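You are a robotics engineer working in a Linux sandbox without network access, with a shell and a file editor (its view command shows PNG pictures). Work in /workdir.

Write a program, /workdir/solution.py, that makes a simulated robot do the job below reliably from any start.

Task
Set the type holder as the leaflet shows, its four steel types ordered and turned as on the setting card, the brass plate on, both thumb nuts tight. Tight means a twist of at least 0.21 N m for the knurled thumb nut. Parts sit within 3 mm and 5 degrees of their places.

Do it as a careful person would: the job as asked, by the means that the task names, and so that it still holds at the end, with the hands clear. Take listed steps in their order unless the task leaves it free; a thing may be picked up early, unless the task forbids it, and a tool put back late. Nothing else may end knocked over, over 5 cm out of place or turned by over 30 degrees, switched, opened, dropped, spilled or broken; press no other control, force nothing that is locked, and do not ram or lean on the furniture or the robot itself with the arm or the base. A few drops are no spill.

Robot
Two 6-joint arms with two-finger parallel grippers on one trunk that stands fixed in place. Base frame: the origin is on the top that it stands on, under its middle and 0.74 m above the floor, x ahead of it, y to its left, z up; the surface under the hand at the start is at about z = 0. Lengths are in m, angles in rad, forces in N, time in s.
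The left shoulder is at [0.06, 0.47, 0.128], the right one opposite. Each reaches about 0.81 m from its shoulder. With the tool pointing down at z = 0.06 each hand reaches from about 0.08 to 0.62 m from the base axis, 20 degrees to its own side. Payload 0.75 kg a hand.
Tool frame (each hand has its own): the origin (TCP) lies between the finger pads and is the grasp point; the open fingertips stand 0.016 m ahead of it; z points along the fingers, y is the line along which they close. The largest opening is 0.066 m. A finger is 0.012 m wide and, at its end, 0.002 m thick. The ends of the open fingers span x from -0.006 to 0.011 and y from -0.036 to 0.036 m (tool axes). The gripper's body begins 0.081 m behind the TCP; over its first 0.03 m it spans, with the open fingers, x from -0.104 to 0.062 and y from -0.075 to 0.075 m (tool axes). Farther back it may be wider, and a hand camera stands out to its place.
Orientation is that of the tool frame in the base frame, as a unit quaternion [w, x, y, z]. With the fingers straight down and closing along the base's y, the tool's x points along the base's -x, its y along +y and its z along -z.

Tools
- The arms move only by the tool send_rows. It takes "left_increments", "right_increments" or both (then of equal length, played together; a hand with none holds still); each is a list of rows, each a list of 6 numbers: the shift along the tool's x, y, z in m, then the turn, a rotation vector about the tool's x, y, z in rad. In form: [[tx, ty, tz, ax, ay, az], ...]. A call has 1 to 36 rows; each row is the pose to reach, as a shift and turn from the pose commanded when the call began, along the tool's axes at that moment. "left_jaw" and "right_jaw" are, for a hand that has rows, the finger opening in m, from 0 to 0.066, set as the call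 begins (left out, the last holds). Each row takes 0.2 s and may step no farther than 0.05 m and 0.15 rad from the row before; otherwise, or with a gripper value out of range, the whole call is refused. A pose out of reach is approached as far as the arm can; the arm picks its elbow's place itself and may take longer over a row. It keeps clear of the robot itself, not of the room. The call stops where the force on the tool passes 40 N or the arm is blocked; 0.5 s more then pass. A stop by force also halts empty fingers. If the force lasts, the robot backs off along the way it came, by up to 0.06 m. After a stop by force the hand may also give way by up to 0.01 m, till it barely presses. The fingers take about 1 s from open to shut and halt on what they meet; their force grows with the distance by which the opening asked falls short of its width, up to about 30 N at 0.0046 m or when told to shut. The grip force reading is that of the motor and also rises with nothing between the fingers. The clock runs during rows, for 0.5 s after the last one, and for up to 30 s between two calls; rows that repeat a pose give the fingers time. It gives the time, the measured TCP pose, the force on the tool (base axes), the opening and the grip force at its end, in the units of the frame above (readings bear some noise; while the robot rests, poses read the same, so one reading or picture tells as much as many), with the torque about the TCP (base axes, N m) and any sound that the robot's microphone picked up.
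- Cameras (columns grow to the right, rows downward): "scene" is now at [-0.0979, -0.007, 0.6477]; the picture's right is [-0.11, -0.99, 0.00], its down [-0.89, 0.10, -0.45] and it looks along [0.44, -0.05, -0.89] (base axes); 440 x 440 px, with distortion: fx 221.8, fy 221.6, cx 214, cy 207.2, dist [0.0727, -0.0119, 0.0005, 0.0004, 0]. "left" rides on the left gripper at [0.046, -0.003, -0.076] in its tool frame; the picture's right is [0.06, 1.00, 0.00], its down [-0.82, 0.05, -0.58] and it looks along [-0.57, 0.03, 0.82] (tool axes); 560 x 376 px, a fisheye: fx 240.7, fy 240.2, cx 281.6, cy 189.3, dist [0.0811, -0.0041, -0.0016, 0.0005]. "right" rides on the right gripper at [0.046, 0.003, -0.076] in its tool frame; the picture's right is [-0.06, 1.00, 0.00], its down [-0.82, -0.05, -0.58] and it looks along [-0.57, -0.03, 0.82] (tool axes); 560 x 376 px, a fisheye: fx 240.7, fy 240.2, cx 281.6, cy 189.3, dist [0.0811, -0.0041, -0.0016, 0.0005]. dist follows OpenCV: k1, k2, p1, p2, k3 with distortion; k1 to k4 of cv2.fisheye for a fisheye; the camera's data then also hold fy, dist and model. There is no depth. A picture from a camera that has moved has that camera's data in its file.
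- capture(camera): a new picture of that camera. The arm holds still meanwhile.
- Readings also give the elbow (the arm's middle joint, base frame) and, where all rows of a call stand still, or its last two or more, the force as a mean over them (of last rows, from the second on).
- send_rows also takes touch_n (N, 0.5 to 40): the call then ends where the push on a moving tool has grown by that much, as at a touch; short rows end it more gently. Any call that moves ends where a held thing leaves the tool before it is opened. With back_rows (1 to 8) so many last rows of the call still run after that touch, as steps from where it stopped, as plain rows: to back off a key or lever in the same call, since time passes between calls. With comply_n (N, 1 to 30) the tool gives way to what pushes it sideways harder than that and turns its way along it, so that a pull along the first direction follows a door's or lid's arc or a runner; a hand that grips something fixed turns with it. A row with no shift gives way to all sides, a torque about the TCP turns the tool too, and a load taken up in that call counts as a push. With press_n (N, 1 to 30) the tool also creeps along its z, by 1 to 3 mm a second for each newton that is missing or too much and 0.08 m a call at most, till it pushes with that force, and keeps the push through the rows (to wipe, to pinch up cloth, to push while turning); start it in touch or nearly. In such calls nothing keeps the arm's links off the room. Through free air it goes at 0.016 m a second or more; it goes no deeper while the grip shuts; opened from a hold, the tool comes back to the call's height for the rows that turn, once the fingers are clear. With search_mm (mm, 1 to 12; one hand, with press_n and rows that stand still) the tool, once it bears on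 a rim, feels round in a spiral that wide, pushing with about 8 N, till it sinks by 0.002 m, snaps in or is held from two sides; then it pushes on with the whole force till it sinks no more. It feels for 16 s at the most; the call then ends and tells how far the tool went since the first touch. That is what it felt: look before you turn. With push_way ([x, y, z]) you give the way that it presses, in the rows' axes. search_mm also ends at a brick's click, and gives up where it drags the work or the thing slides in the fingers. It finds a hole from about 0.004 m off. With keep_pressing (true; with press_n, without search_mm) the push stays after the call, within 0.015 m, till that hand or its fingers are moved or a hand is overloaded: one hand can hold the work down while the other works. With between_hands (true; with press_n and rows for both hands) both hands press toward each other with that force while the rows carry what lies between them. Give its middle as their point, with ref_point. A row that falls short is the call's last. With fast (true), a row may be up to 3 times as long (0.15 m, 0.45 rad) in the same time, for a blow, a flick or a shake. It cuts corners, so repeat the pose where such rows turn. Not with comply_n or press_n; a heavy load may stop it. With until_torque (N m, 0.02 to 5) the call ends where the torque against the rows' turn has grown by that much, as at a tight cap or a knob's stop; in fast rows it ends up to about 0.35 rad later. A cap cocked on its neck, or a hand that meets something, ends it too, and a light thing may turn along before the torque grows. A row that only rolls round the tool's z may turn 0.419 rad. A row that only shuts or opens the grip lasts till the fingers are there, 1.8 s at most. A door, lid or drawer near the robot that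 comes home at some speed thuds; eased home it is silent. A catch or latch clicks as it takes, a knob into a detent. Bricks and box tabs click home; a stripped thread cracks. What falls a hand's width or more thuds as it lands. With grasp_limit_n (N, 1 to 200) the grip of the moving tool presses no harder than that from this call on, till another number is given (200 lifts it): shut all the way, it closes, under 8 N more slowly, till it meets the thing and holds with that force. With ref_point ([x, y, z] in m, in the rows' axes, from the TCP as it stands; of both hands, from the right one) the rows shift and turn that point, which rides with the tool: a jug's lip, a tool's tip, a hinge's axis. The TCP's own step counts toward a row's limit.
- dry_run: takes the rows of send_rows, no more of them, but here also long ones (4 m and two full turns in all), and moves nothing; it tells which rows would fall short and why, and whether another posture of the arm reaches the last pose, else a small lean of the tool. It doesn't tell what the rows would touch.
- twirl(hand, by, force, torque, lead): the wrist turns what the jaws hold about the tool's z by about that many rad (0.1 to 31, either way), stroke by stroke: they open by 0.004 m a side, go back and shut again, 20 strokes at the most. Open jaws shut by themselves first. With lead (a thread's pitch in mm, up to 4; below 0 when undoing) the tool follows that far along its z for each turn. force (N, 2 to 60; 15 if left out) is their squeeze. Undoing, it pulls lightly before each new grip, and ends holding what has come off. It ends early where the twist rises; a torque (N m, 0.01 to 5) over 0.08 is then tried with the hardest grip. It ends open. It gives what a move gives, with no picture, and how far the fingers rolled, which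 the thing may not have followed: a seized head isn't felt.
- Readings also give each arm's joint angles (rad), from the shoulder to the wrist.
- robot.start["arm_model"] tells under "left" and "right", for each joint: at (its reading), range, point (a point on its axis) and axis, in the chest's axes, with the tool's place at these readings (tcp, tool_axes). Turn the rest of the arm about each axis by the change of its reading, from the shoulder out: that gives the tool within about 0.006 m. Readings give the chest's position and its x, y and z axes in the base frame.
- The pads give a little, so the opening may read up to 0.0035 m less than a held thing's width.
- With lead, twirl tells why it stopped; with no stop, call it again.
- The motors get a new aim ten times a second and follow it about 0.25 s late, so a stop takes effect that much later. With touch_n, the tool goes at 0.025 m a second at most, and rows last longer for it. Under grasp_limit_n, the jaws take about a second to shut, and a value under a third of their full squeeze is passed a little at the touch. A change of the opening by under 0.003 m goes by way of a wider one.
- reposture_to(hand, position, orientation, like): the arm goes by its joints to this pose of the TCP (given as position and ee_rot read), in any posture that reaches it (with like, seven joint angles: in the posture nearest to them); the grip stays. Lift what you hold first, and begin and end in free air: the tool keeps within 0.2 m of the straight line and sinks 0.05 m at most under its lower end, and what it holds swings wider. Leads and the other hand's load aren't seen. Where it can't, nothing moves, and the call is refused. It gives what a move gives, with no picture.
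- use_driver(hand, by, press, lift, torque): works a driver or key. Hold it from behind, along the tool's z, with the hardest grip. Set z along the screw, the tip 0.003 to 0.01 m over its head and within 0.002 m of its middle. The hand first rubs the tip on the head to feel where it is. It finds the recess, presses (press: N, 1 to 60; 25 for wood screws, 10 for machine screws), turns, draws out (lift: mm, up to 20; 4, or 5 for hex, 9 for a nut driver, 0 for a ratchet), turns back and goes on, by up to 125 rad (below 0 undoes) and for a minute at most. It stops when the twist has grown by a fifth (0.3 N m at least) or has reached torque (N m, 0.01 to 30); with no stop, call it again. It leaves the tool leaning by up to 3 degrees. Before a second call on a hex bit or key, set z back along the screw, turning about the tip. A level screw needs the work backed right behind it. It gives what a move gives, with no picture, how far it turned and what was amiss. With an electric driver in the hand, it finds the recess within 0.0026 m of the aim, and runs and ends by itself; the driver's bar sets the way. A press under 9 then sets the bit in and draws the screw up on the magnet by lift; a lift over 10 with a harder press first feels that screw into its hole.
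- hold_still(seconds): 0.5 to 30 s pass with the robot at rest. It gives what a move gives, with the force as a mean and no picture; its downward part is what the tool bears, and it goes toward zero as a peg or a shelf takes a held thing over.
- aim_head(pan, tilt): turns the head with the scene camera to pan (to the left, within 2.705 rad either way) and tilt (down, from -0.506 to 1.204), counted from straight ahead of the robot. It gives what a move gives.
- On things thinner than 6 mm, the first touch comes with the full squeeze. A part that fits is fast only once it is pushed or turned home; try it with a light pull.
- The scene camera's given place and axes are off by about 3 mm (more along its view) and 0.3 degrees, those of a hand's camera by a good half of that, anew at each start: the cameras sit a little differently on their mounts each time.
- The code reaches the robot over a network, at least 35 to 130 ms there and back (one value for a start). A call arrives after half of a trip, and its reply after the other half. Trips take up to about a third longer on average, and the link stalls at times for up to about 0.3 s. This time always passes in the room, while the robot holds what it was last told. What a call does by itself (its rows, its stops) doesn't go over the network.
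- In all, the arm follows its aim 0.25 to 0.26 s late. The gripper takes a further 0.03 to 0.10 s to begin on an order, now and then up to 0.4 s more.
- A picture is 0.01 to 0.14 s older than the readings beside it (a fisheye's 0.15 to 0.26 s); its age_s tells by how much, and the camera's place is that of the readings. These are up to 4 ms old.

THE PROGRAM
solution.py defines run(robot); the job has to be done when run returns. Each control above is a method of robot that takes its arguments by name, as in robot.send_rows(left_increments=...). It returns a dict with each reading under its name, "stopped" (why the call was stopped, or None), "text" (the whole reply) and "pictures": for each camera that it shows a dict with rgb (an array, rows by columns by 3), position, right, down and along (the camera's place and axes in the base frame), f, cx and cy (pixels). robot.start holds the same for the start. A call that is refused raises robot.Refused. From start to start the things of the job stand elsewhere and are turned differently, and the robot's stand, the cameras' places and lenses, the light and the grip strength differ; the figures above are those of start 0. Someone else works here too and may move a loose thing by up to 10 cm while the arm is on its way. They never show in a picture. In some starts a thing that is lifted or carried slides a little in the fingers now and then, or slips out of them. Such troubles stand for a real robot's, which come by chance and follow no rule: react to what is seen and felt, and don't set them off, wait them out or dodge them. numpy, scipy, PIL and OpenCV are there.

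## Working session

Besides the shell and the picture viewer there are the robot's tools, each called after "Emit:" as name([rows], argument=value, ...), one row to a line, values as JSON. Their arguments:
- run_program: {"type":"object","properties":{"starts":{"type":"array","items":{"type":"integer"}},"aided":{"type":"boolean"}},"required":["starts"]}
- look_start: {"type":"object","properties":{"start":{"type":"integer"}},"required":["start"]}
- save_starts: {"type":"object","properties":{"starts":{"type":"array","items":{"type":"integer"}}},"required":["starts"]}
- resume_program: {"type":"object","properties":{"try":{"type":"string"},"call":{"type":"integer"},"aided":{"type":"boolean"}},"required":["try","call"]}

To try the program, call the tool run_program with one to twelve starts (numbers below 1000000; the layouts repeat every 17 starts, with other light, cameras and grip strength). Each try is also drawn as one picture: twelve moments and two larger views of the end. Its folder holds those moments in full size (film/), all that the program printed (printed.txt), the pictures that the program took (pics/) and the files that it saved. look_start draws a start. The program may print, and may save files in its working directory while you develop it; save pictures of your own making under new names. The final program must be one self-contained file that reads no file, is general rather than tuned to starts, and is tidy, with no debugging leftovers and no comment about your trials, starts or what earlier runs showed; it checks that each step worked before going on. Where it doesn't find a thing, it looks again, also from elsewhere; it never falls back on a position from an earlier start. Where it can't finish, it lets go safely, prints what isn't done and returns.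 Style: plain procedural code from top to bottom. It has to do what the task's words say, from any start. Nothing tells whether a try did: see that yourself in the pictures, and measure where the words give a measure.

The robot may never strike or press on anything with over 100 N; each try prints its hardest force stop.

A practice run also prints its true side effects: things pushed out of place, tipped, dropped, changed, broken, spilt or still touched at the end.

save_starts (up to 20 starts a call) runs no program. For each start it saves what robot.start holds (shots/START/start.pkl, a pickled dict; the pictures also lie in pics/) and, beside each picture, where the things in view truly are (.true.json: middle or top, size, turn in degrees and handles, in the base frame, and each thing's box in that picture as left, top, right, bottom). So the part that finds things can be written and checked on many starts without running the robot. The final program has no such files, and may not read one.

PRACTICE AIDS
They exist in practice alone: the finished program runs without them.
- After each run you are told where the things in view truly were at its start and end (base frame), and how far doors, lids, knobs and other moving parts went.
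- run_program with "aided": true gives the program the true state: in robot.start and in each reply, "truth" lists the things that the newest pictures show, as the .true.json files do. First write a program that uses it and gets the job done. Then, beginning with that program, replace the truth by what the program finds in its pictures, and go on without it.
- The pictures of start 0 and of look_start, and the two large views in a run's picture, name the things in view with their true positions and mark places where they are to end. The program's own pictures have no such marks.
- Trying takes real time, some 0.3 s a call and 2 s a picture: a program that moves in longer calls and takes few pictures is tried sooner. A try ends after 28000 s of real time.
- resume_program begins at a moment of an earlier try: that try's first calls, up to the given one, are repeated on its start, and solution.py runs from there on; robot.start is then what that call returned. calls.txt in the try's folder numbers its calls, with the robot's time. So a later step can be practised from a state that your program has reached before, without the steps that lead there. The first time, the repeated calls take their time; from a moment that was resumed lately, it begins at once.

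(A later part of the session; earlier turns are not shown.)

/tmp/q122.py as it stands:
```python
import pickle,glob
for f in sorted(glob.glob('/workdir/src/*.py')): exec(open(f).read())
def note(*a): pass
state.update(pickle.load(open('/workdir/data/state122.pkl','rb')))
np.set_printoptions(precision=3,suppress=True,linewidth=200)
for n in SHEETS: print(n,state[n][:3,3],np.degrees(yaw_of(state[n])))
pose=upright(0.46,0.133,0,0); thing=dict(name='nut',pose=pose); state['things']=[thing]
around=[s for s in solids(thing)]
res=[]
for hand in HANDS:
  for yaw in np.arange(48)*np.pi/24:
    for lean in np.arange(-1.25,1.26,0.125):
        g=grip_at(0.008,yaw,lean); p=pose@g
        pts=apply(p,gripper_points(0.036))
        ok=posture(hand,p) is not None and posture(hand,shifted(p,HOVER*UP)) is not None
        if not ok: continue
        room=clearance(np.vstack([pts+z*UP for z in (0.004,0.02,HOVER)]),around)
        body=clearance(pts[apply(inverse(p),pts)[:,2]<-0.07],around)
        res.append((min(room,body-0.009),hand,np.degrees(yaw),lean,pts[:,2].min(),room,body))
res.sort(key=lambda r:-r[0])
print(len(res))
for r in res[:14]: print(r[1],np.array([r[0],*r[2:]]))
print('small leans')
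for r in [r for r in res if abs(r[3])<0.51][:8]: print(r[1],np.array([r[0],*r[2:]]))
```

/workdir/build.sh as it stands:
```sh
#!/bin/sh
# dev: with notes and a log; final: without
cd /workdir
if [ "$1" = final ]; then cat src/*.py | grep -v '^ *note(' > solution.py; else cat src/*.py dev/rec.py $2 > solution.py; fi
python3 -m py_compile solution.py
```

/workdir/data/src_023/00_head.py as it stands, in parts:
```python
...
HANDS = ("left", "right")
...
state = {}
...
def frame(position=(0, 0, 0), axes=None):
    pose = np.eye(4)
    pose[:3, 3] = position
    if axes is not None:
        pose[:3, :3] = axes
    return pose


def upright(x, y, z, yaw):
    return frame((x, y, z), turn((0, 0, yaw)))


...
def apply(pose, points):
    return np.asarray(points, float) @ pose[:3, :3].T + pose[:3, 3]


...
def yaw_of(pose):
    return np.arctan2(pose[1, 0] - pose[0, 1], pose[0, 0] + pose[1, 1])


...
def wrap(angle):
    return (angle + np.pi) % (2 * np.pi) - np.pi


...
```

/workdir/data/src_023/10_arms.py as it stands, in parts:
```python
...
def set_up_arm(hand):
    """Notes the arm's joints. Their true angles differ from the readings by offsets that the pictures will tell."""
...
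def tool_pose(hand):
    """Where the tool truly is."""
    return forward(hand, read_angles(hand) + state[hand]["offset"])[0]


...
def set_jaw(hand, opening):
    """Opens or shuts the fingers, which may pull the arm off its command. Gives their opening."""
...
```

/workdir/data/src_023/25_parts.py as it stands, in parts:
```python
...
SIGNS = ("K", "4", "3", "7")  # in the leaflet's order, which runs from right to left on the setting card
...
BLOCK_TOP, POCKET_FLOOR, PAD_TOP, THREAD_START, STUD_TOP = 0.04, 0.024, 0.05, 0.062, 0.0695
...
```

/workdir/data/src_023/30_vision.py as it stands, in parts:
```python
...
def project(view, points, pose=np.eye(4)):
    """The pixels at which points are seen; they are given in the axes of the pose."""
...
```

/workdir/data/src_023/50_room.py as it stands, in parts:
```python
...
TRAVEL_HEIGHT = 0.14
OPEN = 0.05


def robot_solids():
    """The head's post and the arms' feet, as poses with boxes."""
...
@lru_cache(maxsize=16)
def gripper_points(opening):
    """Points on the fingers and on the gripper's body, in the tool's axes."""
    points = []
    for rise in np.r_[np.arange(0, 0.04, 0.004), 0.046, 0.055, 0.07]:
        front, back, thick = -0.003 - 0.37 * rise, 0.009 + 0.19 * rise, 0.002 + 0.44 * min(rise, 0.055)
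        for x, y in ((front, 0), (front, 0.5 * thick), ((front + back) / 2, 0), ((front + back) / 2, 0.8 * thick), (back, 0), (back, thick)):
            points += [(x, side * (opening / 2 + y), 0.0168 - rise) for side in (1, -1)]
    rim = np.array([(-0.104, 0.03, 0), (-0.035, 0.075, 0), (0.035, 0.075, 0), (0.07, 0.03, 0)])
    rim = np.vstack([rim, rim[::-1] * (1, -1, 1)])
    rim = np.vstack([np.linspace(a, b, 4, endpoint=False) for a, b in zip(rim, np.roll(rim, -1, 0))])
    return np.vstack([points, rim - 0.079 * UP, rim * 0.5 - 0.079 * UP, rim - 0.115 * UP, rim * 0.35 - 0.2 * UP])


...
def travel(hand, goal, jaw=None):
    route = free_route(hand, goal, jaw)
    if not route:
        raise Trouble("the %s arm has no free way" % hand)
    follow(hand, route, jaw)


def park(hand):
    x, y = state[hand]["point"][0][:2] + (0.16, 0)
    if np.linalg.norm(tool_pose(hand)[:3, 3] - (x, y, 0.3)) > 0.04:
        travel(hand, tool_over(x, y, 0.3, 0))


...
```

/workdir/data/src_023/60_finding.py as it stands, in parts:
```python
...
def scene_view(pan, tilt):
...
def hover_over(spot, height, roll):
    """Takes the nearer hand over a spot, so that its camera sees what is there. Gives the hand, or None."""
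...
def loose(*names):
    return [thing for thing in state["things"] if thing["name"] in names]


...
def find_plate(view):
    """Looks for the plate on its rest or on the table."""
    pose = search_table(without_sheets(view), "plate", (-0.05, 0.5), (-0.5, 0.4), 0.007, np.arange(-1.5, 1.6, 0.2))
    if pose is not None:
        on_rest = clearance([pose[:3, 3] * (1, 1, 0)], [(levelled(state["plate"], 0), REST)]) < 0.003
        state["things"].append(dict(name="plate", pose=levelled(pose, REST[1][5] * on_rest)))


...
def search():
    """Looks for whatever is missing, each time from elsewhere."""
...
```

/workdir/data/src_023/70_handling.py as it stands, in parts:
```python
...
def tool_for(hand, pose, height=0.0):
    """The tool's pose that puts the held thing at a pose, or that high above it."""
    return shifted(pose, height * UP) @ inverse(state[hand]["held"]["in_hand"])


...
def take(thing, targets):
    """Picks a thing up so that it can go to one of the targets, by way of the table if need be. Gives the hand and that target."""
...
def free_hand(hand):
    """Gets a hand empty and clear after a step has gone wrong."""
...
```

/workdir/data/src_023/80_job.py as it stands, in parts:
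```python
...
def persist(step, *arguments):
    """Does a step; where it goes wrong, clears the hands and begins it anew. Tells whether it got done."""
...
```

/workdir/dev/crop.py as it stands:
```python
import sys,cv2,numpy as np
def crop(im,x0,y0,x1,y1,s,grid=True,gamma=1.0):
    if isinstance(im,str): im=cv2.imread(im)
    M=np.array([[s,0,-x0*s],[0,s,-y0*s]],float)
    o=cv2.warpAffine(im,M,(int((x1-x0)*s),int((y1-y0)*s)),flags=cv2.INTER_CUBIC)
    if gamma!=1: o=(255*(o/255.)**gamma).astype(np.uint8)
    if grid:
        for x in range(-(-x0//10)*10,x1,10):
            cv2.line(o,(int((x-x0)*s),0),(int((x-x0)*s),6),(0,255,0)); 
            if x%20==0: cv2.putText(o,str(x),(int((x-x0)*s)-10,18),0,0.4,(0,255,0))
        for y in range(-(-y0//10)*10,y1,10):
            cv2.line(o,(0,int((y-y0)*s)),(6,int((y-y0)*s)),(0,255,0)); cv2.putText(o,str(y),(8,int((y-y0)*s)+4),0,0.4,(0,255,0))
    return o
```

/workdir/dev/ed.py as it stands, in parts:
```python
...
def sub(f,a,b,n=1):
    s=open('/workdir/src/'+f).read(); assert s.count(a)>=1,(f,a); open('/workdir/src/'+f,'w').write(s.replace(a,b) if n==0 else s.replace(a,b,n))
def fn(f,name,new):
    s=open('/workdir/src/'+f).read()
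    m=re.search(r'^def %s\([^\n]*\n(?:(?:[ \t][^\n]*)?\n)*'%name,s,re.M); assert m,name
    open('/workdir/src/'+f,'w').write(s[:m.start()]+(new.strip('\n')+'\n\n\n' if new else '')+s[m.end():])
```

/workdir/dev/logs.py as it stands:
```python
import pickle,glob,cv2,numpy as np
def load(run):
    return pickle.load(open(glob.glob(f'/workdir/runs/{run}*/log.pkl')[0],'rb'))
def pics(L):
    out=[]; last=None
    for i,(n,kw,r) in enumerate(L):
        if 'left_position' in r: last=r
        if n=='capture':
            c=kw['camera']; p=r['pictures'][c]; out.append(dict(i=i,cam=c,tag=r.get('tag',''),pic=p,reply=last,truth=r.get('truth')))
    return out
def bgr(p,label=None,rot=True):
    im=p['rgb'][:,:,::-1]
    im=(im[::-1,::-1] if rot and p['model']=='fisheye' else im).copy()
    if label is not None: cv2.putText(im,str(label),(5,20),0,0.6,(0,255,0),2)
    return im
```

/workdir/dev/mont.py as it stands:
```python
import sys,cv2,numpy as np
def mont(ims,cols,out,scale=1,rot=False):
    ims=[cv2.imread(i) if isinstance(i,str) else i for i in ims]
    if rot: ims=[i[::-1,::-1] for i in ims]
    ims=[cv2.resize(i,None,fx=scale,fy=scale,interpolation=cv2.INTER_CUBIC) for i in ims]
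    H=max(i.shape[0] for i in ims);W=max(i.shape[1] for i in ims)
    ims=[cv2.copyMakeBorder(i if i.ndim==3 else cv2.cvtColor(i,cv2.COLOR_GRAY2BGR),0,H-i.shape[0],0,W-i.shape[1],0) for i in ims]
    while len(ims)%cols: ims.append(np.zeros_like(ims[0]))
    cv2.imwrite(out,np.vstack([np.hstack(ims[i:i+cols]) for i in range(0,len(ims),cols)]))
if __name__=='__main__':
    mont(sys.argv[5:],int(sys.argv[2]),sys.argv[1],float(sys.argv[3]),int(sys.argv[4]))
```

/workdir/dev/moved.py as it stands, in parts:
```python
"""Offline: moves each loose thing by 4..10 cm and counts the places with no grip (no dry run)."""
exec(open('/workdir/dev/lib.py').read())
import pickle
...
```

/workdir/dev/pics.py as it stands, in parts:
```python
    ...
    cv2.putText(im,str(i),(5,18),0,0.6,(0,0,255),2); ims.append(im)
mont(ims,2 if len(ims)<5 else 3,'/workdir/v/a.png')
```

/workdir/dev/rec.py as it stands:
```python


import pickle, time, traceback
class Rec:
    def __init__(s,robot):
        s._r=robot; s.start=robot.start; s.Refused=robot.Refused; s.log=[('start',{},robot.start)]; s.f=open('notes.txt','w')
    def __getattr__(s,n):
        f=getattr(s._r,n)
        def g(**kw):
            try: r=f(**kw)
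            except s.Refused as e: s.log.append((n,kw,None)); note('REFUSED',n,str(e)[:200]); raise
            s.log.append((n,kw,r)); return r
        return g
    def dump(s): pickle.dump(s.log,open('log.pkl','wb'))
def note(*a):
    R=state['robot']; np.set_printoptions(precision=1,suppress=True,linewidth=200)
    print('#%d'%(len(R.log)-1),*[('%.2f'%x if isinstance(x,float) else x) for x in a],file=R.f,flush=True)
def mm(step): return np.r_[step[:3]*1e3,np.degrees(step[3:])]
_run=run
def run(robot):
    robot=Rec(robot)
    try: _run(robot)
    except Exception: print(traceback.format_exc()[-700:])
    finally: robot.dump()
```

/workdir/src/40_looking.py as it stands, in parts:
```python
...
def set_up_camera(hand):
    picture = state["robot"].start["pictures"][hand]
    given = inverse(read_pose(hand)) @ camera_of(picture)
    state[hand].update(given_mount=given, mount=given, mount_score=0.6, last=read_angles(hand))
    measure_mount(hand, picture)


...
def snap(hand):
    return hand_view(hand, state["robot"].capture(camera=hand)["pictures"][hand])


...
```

```bash
cd /workdir && cat > /tmp/e4.py <<'EOF'
exec(open('/workdir/dev/ed.py').read())
fn('50_room','gripper_points','''def gripper_points(opening):
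    """Points on the fingers and on the gripper's body, in the tool's axes."""
    points = []
    for rise in np.r_[np.arange(0, 0.04, 0.004), 0.046, 0.055, 0.07]:
        front, back, thick = -0.003 - 0.37 * rise, 0.009 + 0.19 * rise, 0.002 + 0.44 * min(rise, 0.055)
        for x, y in ((front, 0), (front, 0.5 * thick), ((front + back) / 2, 0), ((front + back) / 2, 0.8 * thick), (back, 0), (back, thick)):
            points += [(x, side * (opening / 2 + y), 0.0168 - rise) for side in (1, -1)]
    for box in GRIPPER_BODY:
        lines = [np.linspace(low, high, 2 + int((high - low) / 0.03)) for low, high in zip(box[0::2], box[1::2])]
        points += [(x, y, z) for x in lines[0] for y in lines[1] for z in lines[2] if x in box[:2] or y in box[2:4] or z == box[5]]
    return np.array(points)
''')
sub('50_room','OPEN = 0.05\n','''OPEN = 0.05
GRIPPER_BODY = [(-0.026, 0.029, -0.075, 0.075, -0.098, -0.072), (0.045, 0.062, -0.011, 0.011, -0.094, -0.071),  # rail, camera
                (-0.113, -0.06, -0.032, 0.032, -0.134, -0.096), (-0.032, 0.032, -0.032, 0.032, -0.23, -0.12)]  # bracket, wrist
''')
EOF
cat dev/ed.py; python3 /tmp/e4.py; grep -n -B3 "def gripper_points" src/50_room.py; python3 /tmp/q122.py
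```

```text
import re
def sub(f,a,b,n=1):
    s=open('/workdir/src/'+f).read(); assert s.count(a)>=1,(f,a); open('/workdir/src/'+f,'w').write(s.replace(a,b) if n==0 else s.replace(a,b,n))
def fn(f,name,new):
    s=open('/workdir/src/'+f).read()
    m=re.search(r'^def %s\([^\n]*\n(?:(?:[ \t][^\n]*)?\n)*'%name,s,re.M); assert m,name
    open('/workdir/src/'+f,'w').write(s[:m.start()]+(new.strip('\n')+'\n\n\n' if new else '')+s[m.end():])
35-
36-
37-@lru_cache(maxsize=16)
38:def gripper_points(opening):
leaflet [ 0.367 -0.136  0.   ] 5.307383245826196
card [0.425 0.379 0.   ] -19.955364524695863
734
left [ -0.005 352.5    -1.125  -0.013   0.006   0.004]
left [ -0.006 172.5     1.125  -0.049   0.005   0.003]
left [ -0.006 172.5     1.     -0.032   0.004   0.003]
left [ -0.007 352.5    -1.      0.001   0.004   0.002]
left [ -0.008 345.     -1.25   -0.027   0.001   0.001]
left [ -0.008 165.      1.25   -0.065   0.001   0.001]
left [ -0.009 165.      1.125  -0.049   0.001   0.   ]
left [ -0.009 345.     -1.125  -0.013   0.001  -0.   ]
left [ -0.01  165.      1.     -0.032  -0.001  -0.001]
left [ -0.011 345.     -1.      0.001  -0.002  -0.002]
left [ -0.011 352.5    -1.25   -0.027   0.     -0.002]
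left [ -0.011 165.      0.875  -0.015  -0.002  -0.002]
left [ -0.012 345.     -0.875   0.001  -0.003  -0.003]
left [ -0.012 172.5     1.25   -0.065  -0.001  -0.003]
small leans
left [ -0.019 157.5     0.5     0.002  -0.01   -0.01 ]
left [ -0.02  337.5    -0.5     0.002  -0.011  -0.011]
left [ -0.024 165.      0.5     0.002  -0.013  -0.015]
left [ -0.025 150.      0.375   0.002  -0.015  -0.016]
left [ -0.025 330.     -0.5     0.002  -0.016  -0.016]
left [ -0.026 150.      0.5     0.002  -0.017  -0.017]
left [ -0.026 157.5     0.375   0.002  -0.015  -0.017]
left [ -0.026 330.     -0.375   0.002  -0.017  -0.017]Traceback (most recent call last):
  File "/tmp/e4.py", line 2, in <module>
    fn('50_room','gripper_points','''def gripper_points(opening):
    ~~^^^^^^^^^^^^^^^^^^^^^^^^^^^^^^^^^^^^^^^^^^^^^^^^^^^^^^^^^^^
        """Points on the fingers and on the gripper's body, in the tool's axes."""
        ^^^^^^^^^^^^^^^^^^^^^^^^^^^^^^^^^^^^^^^^^^^^^^^^^^^^^^^^^^^^^^^^^^^^^^^^^^
    ...<8 lines>...
        return np.array(points)
        ^^^^^^^^^^^^^^^^^^^^^^^
    ''')
    ^^^^
  File "<string>", line 5, in fn
FileNotFoundError: [Errno 2] No such file or directory: '/workdir/src/50_room'
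```

```bash
cd /workdir && sed -i "s#open('/workdir/src/'+f)#open('/workdir/src/'+f.replace('.py','')+'.py')#g; s#open('/workdir/src/'+f,'w')#open('/workdir/src/'+f.replace('.py','')+'.py','w')#g" dev/ed.py && python3 /tmp/e4.py && python3 /tmp/q122.py
```

```text
leaflet [ 0.367 -0.136  0.   ] 5.307383245826196
card [0.425 0.379 0.   ] -19.955364524695863
734
left [ -0.009 165.      1.25   -0.068  -0.     -0.   ]
left [ -0.009 345.     -1.25   -0.022  -0.     -0.   ]
left [ -0.01  165.      1.125  -0.05   -0.001  -0.001]
left [ -0.01  345.     -1.125  -0.009  -0.001  -0.001]
left [ -0.011 172.5     1.     -0.031   0.     -0.002]
left [ -0.011 165.      1.     -0.031  -0.002  -0.002]
left [ -0.011 352.5    -1.      0.001   0.     -0.002]
left [ -0.011 345.     -1.      0.001  -0.002  -0.002]
left [ -0.011 165.      0.875  -0.011  -0.002  -0.002]
left [ -0.012 345.     -0.875   0.001  -0.003  -0.003]
left [ -0.012 352.5    -1.125  -0.009  -0.001  -0.003]
left [ -0.012 172.5     1.125  -0.05   -0.001  -0.003]
left [ -0.013 165.      0.75    0.001  -0.003  -0.004]
left [ -0.014 345.     -0.75    0.001  -0.003  -0.005]
small leans
left [ -0.015 217.5    -0.125   0.003  -0.014  -0.006]
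left [ -0.015 120.      0.      0.004  -0.01   -0.006]
left [ -0.016 120.      0.125   0.003  -0.008  -0.007]
left [ -0.017 225.     -0.125   0.003  -0.008  -0.008]
left [ -0.018 127.5     0.125   0.003  -0.018  -0.009]
left [ -0.019 157.5     0.5     0.002  -0.01   -0.01 ]
left [ -0.02  195.     -0.5     0.002  -0.02   -0.009]
left [-0.02   7.5    0.375  0.002 -0.02  -0.008]
```

```bash
cd /workdir && cat > dev/slips.py <<'EOF'
import pickle,glob,sys,numpy as np,re
for d in sorted(glob.glob('/workdir/runs/0[12]*')+glob.glob('/workdir/runs/0[3-9]*')):
    if int(d.split('/')[-1][:3])<int(sys.argv[1]): continue
    try: N=open(d+'/notes.txt').read()
    except Exception: continue
    if 'left the tool' not in N and 'slipped' not in N: continue
    L=pickle.load(open(d+'/log.pkl','rb'))
    shut={int(m[1]):(m[2],m[3]) for m in re.finditer(r'#(\d+) shut (\S+) (\S+)',N)}
    for m in re.finditer(r'#(\d+) TROUBLE.*(left the tool|slipped)',N):
        c=int(m[1]); s=max(k for k in shut if k<=c); name,h=shut[s]
        e=next((i for i in range(s,c+1) if L[i][2] and 'left the tool' in str(L[i][2].get('stopped'))),c)
        p0,p1=np.array(L[s][2][h+'_position']),np.array(L[e][2][h+'_position'])
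        print(d.split('/')[-1],name,'calls',e-s,'t %.1f'%(L[e][2]['time_s']-L[s][2]['time_s']),'away %.3f z %.3f'%(np.linalg.norm((p1-p0)[:2]),p1[2]))
EOF
python3 dev/slips.py 14
```

```text
018_start38 4 calls 1 t 2.5 away 0.001 z 0.076
018_start48 4 calls 1 t 2.4 away 0.002 z 0.071
018_start48 4 calls 1 t 2.0 away 0.002 z 0.075
019_start34 K calls 5 t 6.0 away 0.087 z 0.142
019_start48 plate calls 5 t 6.5 away 0.256 z 0.133
019_start48 nut calls 174 t 352.1 away 0.345 z 0.285
019_start49 plate calls 5 t 5.7 away 0.123 z 0.149
019_start57 3 calls 5 t 7.6 away 0.135 z 0.140
019_start57 fallen calls 1 t 2.2 away 0.001 z 0.057
019_start58 nut calls 143 t 319.4 away 0.351 z 0.298
019_start58 nut calls 143 t 319.4 away 0.351 z 0.298
019_start58 nut calls 143 t 319.4 away 0.351 z 0.298
019_start58 nut calls 143 t 319.4 away 0.351 z 0.298
019_start59 4 calls 5 t 4.8 away 0.005 z 0.140
019_start59 3 calls 5 t 5.1 away 0.002 z 0.138
019_start59 plate calls 1 t 2.2 away 0.001 z 0.072
019_start63 nut calls 128 t 269.8 away 0.105 z 0.081
019_start63 nut calls 128 t 269.8 away 0.105 z 0.081
019_start63 nut calls 179 t 341.7 away 0.083 z 0.085
021_start102 plate calls 1 t 2.6 away 0.002 z 0.074
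021_start102 nut calls 97 t 233.4 away 0.334 z 0.089
021_start103 K calls 1 t 2.5 away 0.001 z 0.071
021_start103 nut calls 1 t 2.3 away 0.001 z 0.062
021_start105 nut calls 143 t 298.0 away 0.208 z 0.082
021_start107 nut calls 5 t 6.4 away 0.255 z 0.135
021_start109 plate calls 1 t 2.0 away 0.001 z 0.072
021_start57 4 calls 1 t 2.6 away 0.002 z 0.070
021_start57 plate calls 1 t 2.3 away 0.001 z 0.072
023_start114 7 calls 5 t 4.9 away 0.004 z 0.139
023_start114 nut calls 1 t 2.4 away 0.001 z 0.057
```

```bash
cd /workdir && cat > dev/x_drop.py <<'EOF'

def _views(out, tag):
    for name, offs in (("tray", [(0, 0, 0.015)]), ("holder", [(0, 0.07, 0.03), (0, -0.07, 0.03)]), ("plate", [(0, 0, 0)])):
        for off in offs:
            spot = apply(state[name], off)
            hand = hover_over(spot, 0.14, 0.0)
            if hand:
                v = snap(hand)
                out.append(dict(tag=tag, at=name, call=len(state["robot"].log) - 1, view={k: v[k] for k in ('rgb','mask','camera','model','dist','f','fy','cx','cy','hand','angles')}))

def _run(robot):
    cv2.setNumThreads(1)
    state.update(robot=robot, reply=robot.start, fixed=[], things=[], done=[], unfound=0, tried=[])
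    for hand in HANDS:
        set_up_arm(hand)
        set_up_camera(hand)
    persist(prepare)
    rng = np.random.default_rng(int(1e6 * abs(robot.start["left_position"][0])))
    things = [t for t in state["things"] if t["name"] in SIGNS + ("nut",)]
    rng.shuffle(things)
    places = [("tray", 0, 0.025), ("tray", 0, -0.025), ("holder", 0, 0.08), ("holder", 0, 0.0), ("holder", 0, -0.08)]
    for thing, (name, x, y) in zip(things, places):
        try:
            state["tried"] = []
            at = apply(state[name], (x + rng.uniform(-0.03, 0.03), y + rng.uniform(-0.02, 0.02), 0))
            hand, target = take(thing, [upright(*at[:2], 0.085, yaw) for yaw in np.arange(8) * np.pi / 4 + rng.uniform(0, 1)])
            travel(hand, tool_for(hand, target, 0.04))
            state[hand]["held"] = None
            set_jaw(hand, 0.05)
            print("dropped", thing["name"], name, (held := tool_pose(hand))[:3, 3].round(3))
        except Trouble as t:
            print("T", t)
            for hand in HANDS:
                free_hand(hand)
    out = []
    _views(out, "after")
    v = scene_view(0, 1.1)
    out.append(dict(tag="scene", view={k: v[k] for k in ('rgb','mask','camera','model','dist','f','fy','cx','cy')}))
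    print("tray", state["tray"][:2, 3].round(3), "holder", state["holder"][:2, 3].round(3))
    pickle.dump((out, {k: v for k, v in state.items() if k != "robot"}), open("drop.pkl", "wb"))
EOF
./build.sh dev dev/x_drop.py
```

```text
(no output)
```

Emit:
run_program(starts=[0,1,2,3,4,5])

```text
start 0: the program ran to its end; ended at 302 s after 253 calls; force stops 0; side effects: th nut was dropped, not set down; th type was dropped, not set down; picture: runs/025_start0/film.png
truly, at the start (base frame, m): steel type middle [0.134, -0.033, 0.021], turned -50.0 degrees; steel type middle [0.126, 0.262, 0.021], turned 37.0 degrees; steel type middle [0.141, 0.088, 0.021], turned 11.0 degrees; steel type middle [0.176, 0.005, 0.021], turned 179.0 degrees; brass retaining plate middle [0.213, -0.29, 0.017], turned -90.0 degrees; knurled thumb nut middle [0.302, -0.286, 0.008], turned 73.0 degrees; knurled thumb nut middle [0.333, -0.058, 0.008], turned -88.0 degrees; setting card middle [0.522, 0.199, 0.089], turned -73.0 degrees; type holder leaflet middle [0.511, -0.22, 0.133], turned -85.0 degrees
truly, at the end (base frame, m): steel type middle [0.072, -0.063, 0.009], turned -131.0 degrees; steel type middle [0.372, 0.0, 0.021], turned -23.0 degrees; steel type middle [0.442, 0.061, 0.009], turned 110.0 degrees; steel type middle [0.133, -0.035, 0.009], turned 154.0 degrees; brass retaining plate middle [0.213, -0.29, 0.017], turned -90.0 degrees; knurled thumb nut middle [0.265, 0.237, 0.022], turned 167.0 degrees; knurled thumb nut middle [0.224, 0.178, 0.022], turned -80.0 degrees; type holder leaflet middle [0.511, -0.22, 0.133], turned -85.0 degrees
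dropped nut tray [0.3 0.2 0.1]
dropped nut tray [0.2 0.2 0.1]
dropped 3 holder [0.3 0.1 0.2]
dropped 7 holder [ 0.2 -0.   0.2]
dropped 4 holder [ 0.3 -0.1  0.2]
tray [0.2 0.2] holder [ 0.2 -0. ]

start 1: the program ran to its end; ended at 289 s after 244 calls; force stops 0; side effects: none; picture: runs/025_start1/film.png
truly, at the start (base frame, m): steel type middle [0.153, 0.047, 0.021], turned 79.0 degrees; steel type middle [0.339, 0.211, 0.021], turned 65.0 degrees; steel type middle [0.285, 0.131, 0.021], turned 165.0 degrees; steel type middle [0.335, 0.096, 0.021], turned -69.0 degrees; brass retaining plate middle [0.212, -0.29, 0.017], turned -91.0 degrees; knurled thumb nut middle [0.336, -0.046, 0.008], turned 18.0 degrees; knurled thumb nut middle [0.29, -0.38, 0.008], turned -18.0 degrees; type holder leaflet middle [0.539, -0.273, 0.133], turned -83.0 degrees; setting card middle [0.468, 0.126, 0.089], turned -97.0 degrees
truly, at the end (base frame, m): steel type middle [0.153, 0.047, 0.021], turned 79.0 degrees; steel type middle [0.339, 0.082, 0.009], turned 121.0 degrees; steel type middle [0.309, -0.339, 0.009], turned 84.0 degrees; steel type middle [0.265, 0.181, 0.035], turned -38.0 degrees; brass retaining plate middle [0.212, -0.29, 0.017], turned -91.0 degrees; knurled thumb nut middle [0.318, -0.037, 0.008], turned 131.0 degrees; knurled thumb nut middle [0.234, 0.232, 0.022], turned 75.0 degrees; type holder leaflet middle [0.539, -0.273, 0.133], turned -83.0 degrees
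dropped nut tray [0.2 0.2 0.1]
dropped 7 tray [0.3 0.2 0.2]
dropped 4 holder [0.3 0.  0.2]
dropped nut holder [ 0.3 -0.   0.1]
dropped 3 holder [ 0.3 -0.1  0.2]
tray [0.3 0.2] holder [ 0.3 -0. ]

start 2: the program ran to its end; ended at 263 s after 240 calls; force stops 0; side effects: none; picture: runs/025_start2/film.png
truly, at the start (base frame, m): steel type middle [0.157, 0.091, 0.021], turned -68.0 degrees; steel type middle [0.348, 0.159, 0.021], turned -179.0 degrees; steel type middle [0.085, 0.223, 0.021], turned 44.0 degrees; steel type middle [0.274, 0.516, 0.021], turned 60.0 degrees; brass retaining plate middle [0.213, -0.14, 0.017], turned -90.0 degrees; knurled thumb nut middle [0.131, -0.14, 0.008], turned -102.0 degrees; knurled thumb nut middle [0.273, -0.186, 0.008], turned -81.0 degrees; type holder leaflet middle [0.462, -0.129, 0.133], turned -99.0 degrees; setting card middle [0.538, 0.3, 0.089], turned -91.0 degrees
truly, at the end (base frame, m): steel type middle [0.154, 0.271, 0.009], turned 23.0 degrees; steel type middle [0.265, 0.332, 0.035], turned -144.0 degrees; steel type middle [0.262, 0.031, 0.071], turned 4.0 degrees; steel type middle [0.456, 0.418, 0.009], turned 108.0 degrees; brass retaining plate middle [0.213, -0.14, 0.017], turned -90.0 degrees; knurled thumb nut middle [0.251, 0.148, 0.048], turned 70.0 degrees; knurled thumb nut middle [0.273, -0.186, 0.008], turned -81.0 degrees; setting card middle [0.544, 0.298, 0.089], turned -93.0 degrees
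dropped 7 tray [0.3 0.4 0.2]
dropped 4 tray [0.3 0.3 0.2]
dropped K holder [0.2 0.2 0.2]
dropped nut holder [0.2 0.1 0.1]
dropped 3 holder [0.3 0.  0.2]
tray [0.2 0.4] holder [0.2 0.1]

start 3: the program ran to its end; ended at 232 s after 204 calls; force stops 0; side effects: none; picture: runs/025_start3/film.png
truly, at the start (base frame, m): steel type middle [0.339, 0.423, 0.021], turned -147.0 degrees; steel type middle [0.127, 0.008, 0.021], turned -97.0 degrees; steel type middle [0.345, 0.314, 0.021], turned 132.0 degrees; steel type middle [0.299, 0.225, 0.021], turned -5.0 degrees; brass retaining plate middle [0.163, -0.19, 0.017], turned -90.0 degrees; knurled thumb nut middle [0.37, 0.128, 0.008], turned -130.0 degrees; knurled thumb nut middle [0.085, -0.233, 0.008], turned 109.0 degrees; setting card middle [0.491, 0.354, 0.089], turned -109.0 degrees; type holder leaflet middle [0.46, -0.129, 0.133], turned -86.0 degrees
truly, at the end (base frame, m): steel type middle [0.176, 0.369, 0.035], turned 131.0 degrees; steel type middle [0.193, 0.312, 0.035], turned -41.0 degrees; steel type middle [0.345, 0.314, 0.021], turned 132.0 degrees; steel type middle [0.099, 0.017, 0.009], turned 54.0 degrees; brass retaining plate middle [0.163, -0.19, 0.017], turned -90.0 degrees; knurled thumb nut middle [0.038, -0.013, 0.014], turned 23.0 degrees; knurled thumb nut middle [-0.027, 0.068, 0.008], turned 77.0 degrees; setting card middle [0.491, 0.354, 0.089], turned -109.0 degrees
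dropped K tray [0.2 0.4 0.2]
dropped 4 tray [0.2 0.3 0.2]
dropped nut holder [0.2 0.1 0.1]
dropped nut holder [0.2 0.1 0.1]
dropped 7 holder [ 0.2 -0.   0.2]
tray [0.2 0.3] holder [0.2 0.1]

start 4: the program ran to its end; ended at 356 s after 294 calls; force stops 0; side effects: th type was dropped, not set down; th nut was dropped, not set down; picture: runs/025_start4/film.png
truly, at the start (base frame, m): steel type middle [0.375, 0.341, 0.021], turned -168.0 degrees; steel type middle [0.408, 0.425, 0.021], turned 59.0 degrees; steel type middle [0.219, 0.036, 0.021], turned 43.0 degrees; steel type middle [0.143, 0.196, 0.021], turned 68.0 degrees; brass retaining plate middle [0.263, -0.19, 0.017], turned -90.0 degrees; knurled thumb nut middle [0.385, -0.082, 0.008], turned 67.0 degrees; knurled thumb nut middle [0.339, -0.22, 0.008], turned 41.0 degrees; type holder leaflet middle [0.573, -0.188, 0.133], turned -96.0 degrees; setting card middle [0.571, 0.345, 0.089], turned -77.0 degrees
truly, at the end (base frame, m): steel type middle [0.282, 0.036, 0.049], turned -135.0 degrees; steel type middle [0.408, 0.425, 0.021], turned 59.0 degrees; steel type middle [0.16, -0.072, 0.009], turned 0.0 degrees; steel type middle [0.315, 0.357, 0.035], turned 147.0 degrees; brass retaining plate middle [0.263, -0.19, 0.017], turned -90.0 degrees; knurled thumb nut middle [0.395, 0.148, 0.008], turned 58.0 degrees; knurled thumb nut middle [0.306, 0.308, 0.022], turned 149.0 degrees; setting card middle [0.571, 0.345, 0.089], turned -77.0 degrees
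dropped 7 tray [0.3 0.4 0.2]
dropped nut tray [0.3 0.3 0.1]
dropped nut holder [0.3 0.1 0.1]
dropped K holder [0.3 0.1 0.2]
dropped 3 holder [ 0.3 -0.   0.2]
tray [0.3 0.3] holder [0.3 0.1]

start 5: the program ran to its end; ended at 389 s after 320 calls; force stops 0; side effects: none; picture: runs/025_start5/film.png
truly, at the start (base frame, m): steel type middle [0.224, -0.028, 0.021], turned 68.0 degrees; steel type middle [0.191, -0.11, 0.021], turned 168.0 degrees; steel type middle [0.228, -0.091, 0.021], turned -114.0 degrees; steel type middle [0.219, 0.087, 0.021], turned -123.0 degrees; brass retaining plate middle [0.063, -0.29, 0.017], turned -90.0 degrees; knurled thumb nut middle [-0.059, -0.275, 0.008], turned 164.0 degrees; knurled thumb nut middle [0.162, -0.368, 0.008], turned 128.0 degrees; type holder leaflet middle [0.387, -0.341, 0.133], turned -97.0 degrees; setting card middle [0.351, 0.145, 0.089], turned -82.0 degrees
truly, at the end (base frame, m): steel type middle [0.325, -0.053, 0.009], turned 81.0 degrees; steel type middle [0.099, 0.246, 0.035], turned 88.0 degrees; steel type middle [0.228, -0.091, 0.021], turned -114.0 degrees; steel type middle [0.108, -0.069, 0.049], turned 100.0 degrees; brass retaining plate middle [0.063, -0.29, 0.017], turned -90.0 degrees; knurled thumb nut middle [0.086, -0.178, 0.014], turned 26.0 degrees; knurled thumb nut middle [0.119, 0.218, 0.022], turned 113.0 degrees; type holder leaflet middle [0.387, -0.341, 0.133], turned -97.0 degrees; setting card middle [0.352, 0.145, 0.089], turned -81.0 degrees
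dropped 4 tray [0.1 0.3 0.2]
dropped nut tray [0.1 0.2 0.1]
dropped K holder [0.1 0.1 0.2]
dropped nut holder [ 0.1 -0.   0.1]
dropped 7 holder [ 0.1 -0.1  0.2]
tray [0.1 0.2] holder [ 0.1 -0. ]
```

```bash
cd /workdir; for s in 0 1 2 3 4 5; do cp runs/025_start$s/drop.pkl data/drop$s.pkl; done; cat > /tmp/d1.py <<'EOF'
exec(open('/workdir/dev/lib.py').read())
import pickle
ims=[]
for s,i in ((0,0),(1,0),(2,0),(3,0),(4,0),(5,0),(2,1),(2,2),(4,2),(5,2)):
    out,st=pickle.load(open(f'/workdir/data/drop{s}.pkl','rb'))
    o=out[i]; v=o['view']; c=apply(st[o['at']],(0,(0,0.07,-0.07)[i],0.02))
    u=project(v,c).astype(int)
    im=crop(v['rgb'][:,:,::-1],u[0]-75,u[1]-75,u[0]+75,u[1]+75,2.6,grid=False,gamma=0.75)[::-1,::-1].copy()
    cv2.putText(im,'%d %s'%(s,o['at']),(5,18),0,0.6,(0,0,255),2); ims.append(im)
mont(ims,4,'/workdir/v/a.png')
EOF
python3 /tmp/d1.py
```

```text
(no output)
```

View /workdir/v/a.png

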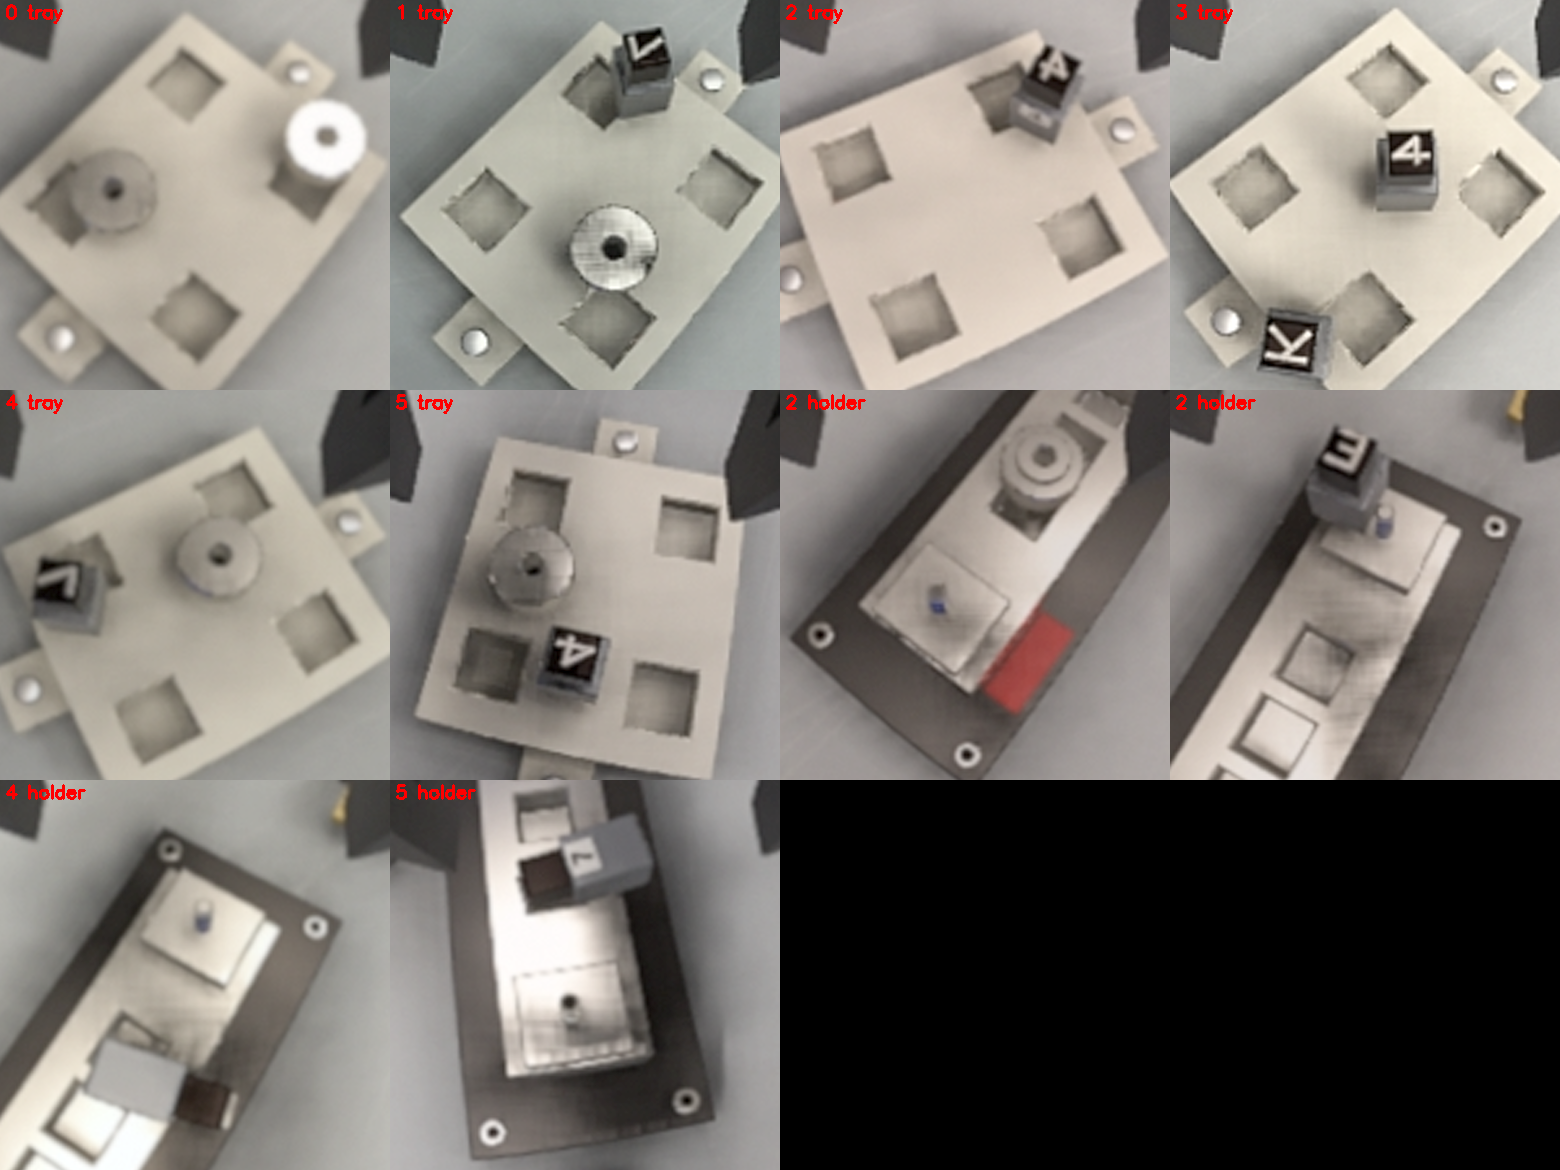

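```bash
cd /workdir && for r in 019_start48 019_start49; do echo == $r; grep -v "dry run" runs/$r/notes.txt | grep -A14 -m1 "take plate" | cut -c1-150;  done; python3 - <<'EOF'
import pickle,re,numpy as np
for r in ('019_start48','019_start49'):
    L=pickle.load(open(f'/workdir/runs/{r}/log.pkl','rb')); N=open(f'/workdir/runs/{r}/notes.txt').read()
    s=int(re.search(r'#(\d+) shut plate',N)[1])
    for i in range(s,s+7):
        n,kw,x=L[i]
        if n=='send_rows': print(r,i,len(kw.get('right_increments',[])),x['time_s'],x['right_position'],str(x['stopped'])[:50],[l for l in x['text'].split('\n') if 'heard' in l or 'sound' in l])
EOF
```

```text
== 019_start48
#228 take plate right direct 0.38 lean 0.00 [ 212.8 -238.3   14. ] [248.7  20.5  50. ] 32.00
#232 locate plate [ 0.4  0.   1.9  0.1 -0.2 -0.1] 0.76
#237 locate plate [ 0.2  0.  -0.4 -0.   0.1 -0. ] 0.69
#238 shut plate right [ 0.2 -0.4  0.7  0.2 -0.1  0.3] 32.10 30.20
#240 in hand [ 0.1  1.5 -0.9 -0.2  0.   0.4] 0.60 width 32.10
#243 TROUBLE the right arm was stopped on its way (stopped in row 8 (right hand): the held thing left the tool; the commanded pose is now the measured
#244 search ('plate',) 0
#258 take plate right direct 0.95 lean 0.00 [335.9   2.4   0. ] [248.7  20.5  50. ] 32.00
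#262 locate plate [ 4.6 -2.7 -2.2  0.1  0.  -0.3] 0.74
#267 locate plate [-0.2  0.5 -0.4 -0.1  0.  -0. ] 0.73
#270 shut plate right [ 1.  -1.7  0.5  0.  -0.2  0.2] 31.70 30.30
#272 in hand [ 0.1  0.4 -0.2 -0.1  0.1  0.1] 0.63 width 31.70
#277 in hand [ 0.   0.  -0.3  0.1  0.   0.1] 0.58 width 31.70
#277 holder [-1.1 -0.9 -0.6 -0.1  0.3  0.1] 0.50
#281 in hand [ 0.   0.6 -0.1 -0.4  0.  -0. ] 0.59 width 31.70
== 019_start49
#220 take plate left direct 0.67 lean 0.30 [ 167.2 -135.1   14. ] [202.3 123.5  50. ] 32.00
#224 locate plate [ 1.3 -2.4  4.9  0.3 -0.1  0.1] 0.68
#229 locate plate [ 0.2  0.2  0.1 -0.1 -0.  -0. ] 0.65
#233 shut plate left [ 0.9 -0.5  0.8 -0.   0.3  0.2] 31.60 33.20
#235 in hand [ 0.2 -2.4 -2.4 -0.  -0.   0.1] 0.62 width 31.60
#238 TROUBLE the left arm was stopped on its way (stopped in row 6 (left hand): the held thing left the tool; the commanded pose is now the measured o
#239 search ('plate',) 0
#246 examine [326.5 150.8   0. ] nut 0.38 7 0.83
#259 take plate left direct 0.70 lean 0.00 [124.4 -46.1   0. ] [202.3 123.5  50. ] 32.00
#263 locate plate [ 3.7 -3.6 -1.5 -0.  -0.   0.2] 0.73
#267 locate plate [-0.1  0.8  1.  -0.2  0.  -0. ] 0.68
#268 shut plate left [-0.5  0.3  0.4  0.2  0.2 -0.3] 31.90 33.50
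#270 in hand [ 0.2 -2.  -0.2  0.  -0.1 -0.1] 0.61 width 31.90
#275 in hand [-0.1  0.1  0.3  0.3  0.  -0.2] 0.61 width 31.90
#275 holder [-0.2 -0.5 -2.7  0.2  0.1  0.1] 0.65
019_start48 238 2 274.1 [0.2113, -0.2334, 0.0304] None []
019_start48 239 7 276.1 [0.2071, -0.2341, 0.0692] None []
019_start48 242 3 278.0 [0.2064, -0.2349, 0.1369] None []
019_start48 243 8 280.6 [0.2408, 0.0208, 0.1327] stopped in row 8 (right hand): the held thing left []
019_start48 244 2 281.9 [0.2411, 0.0199, 0.1325] None []
019_start49 233 0 241.7 [0.2189, -0.4755, 0.2859] None []
019_start49 234 0 243.9 [0.2189, -0.4755, 0.2859] None []
019_start49 237 0 245.6 [0.2189, -0.4755, 0.2859] None []
019_start49 238 0 247.4 [0.2189, -0.4754, 0.2859] stopped in row 6 (left hand): the held thing left  []
019_start49 239 0 248.6 [0.2189, -0.4755, 0.2859] None []
```

```bash
cd /workdir && cat > dev/x_dropplate.py <<'EOF'

def _run(robot):
    cv2.setNumThreads(1)
    state.update(robot=robot, reply=robot.start, fixed=[], things=[], done=[], unfound=0, tried=[])
    for hand in HANDS:
        set_up_arm(hand)
        set_up_camera(hand)
    persist(prepare)
    rng = np.random.default_rng(int(1e6 * abs(robot.start["left_position"][0])))
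    out = []
    for k in range(3):
        try:
            state["tried"] = []
            thing = loose("plate")[0]
            flip = np.pi * (abs(wrap(yaw_of(thing["pose"]) - yaw_of(state["holder"]))) > np.pi / 2)
            thing["pose"] = thing["pose"] @ upright(0, 0, 0, flip)
            seat = state["holder"] @ frame((0, 0, PAD_TOP))
            hand, _ = take(thing, [seat])
            s = rng.uniform(0.15, 1.0)
            at = s * seat[:3, 3] + (1 - s) * state["plate"][:3, 3] + (rng.uniform(-0.015, 0.015), 0, 0)
            goal = tool_for(hand, frame(at, seat[:3, :3]))
            goal[2, 3] = 0.14
            travel(hand, goal)
            state[hand]["held"] = None
            set_jaw(hand, 0.05)
            park(hand)
            r = robot.capture(camera="scene")
            t = [t for t in r["truth"] if "plate" in t["name"]] if isinstance(r["truth"], list) else [t for t in r["truth"]["things"] if "plate" in t["name"]]
            rel = np.array(t[0]["centre"]) - state["holder"][:3, 3]
            print("s %.2f rel %d %d %d yaw %s tilt %s" % (s, *(1e3 * rel), t[0]["yaw"], t[0].get("tilt")))
            v = scene_view(0, 1.1)
            out.append(dict(truth=t[0], view={k: v[k] for k in ('rgb','mask','camera','model','dist','f','fy','cx','cy')}))
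            if t[0].get("tilt", 0) > 1 or t[0]["centre"][2] > 0.005:
                break
            find_plate(v)
        except Trouble as t:
            print("T", t)
            break
    pickle.dump((out, {k: v for k, v in state.items() if k != "robot"}), open("drop.pkl", "wb"))
EOF
./build.sh dev dev/x_dropplate.py
```

```text
(no output)
```

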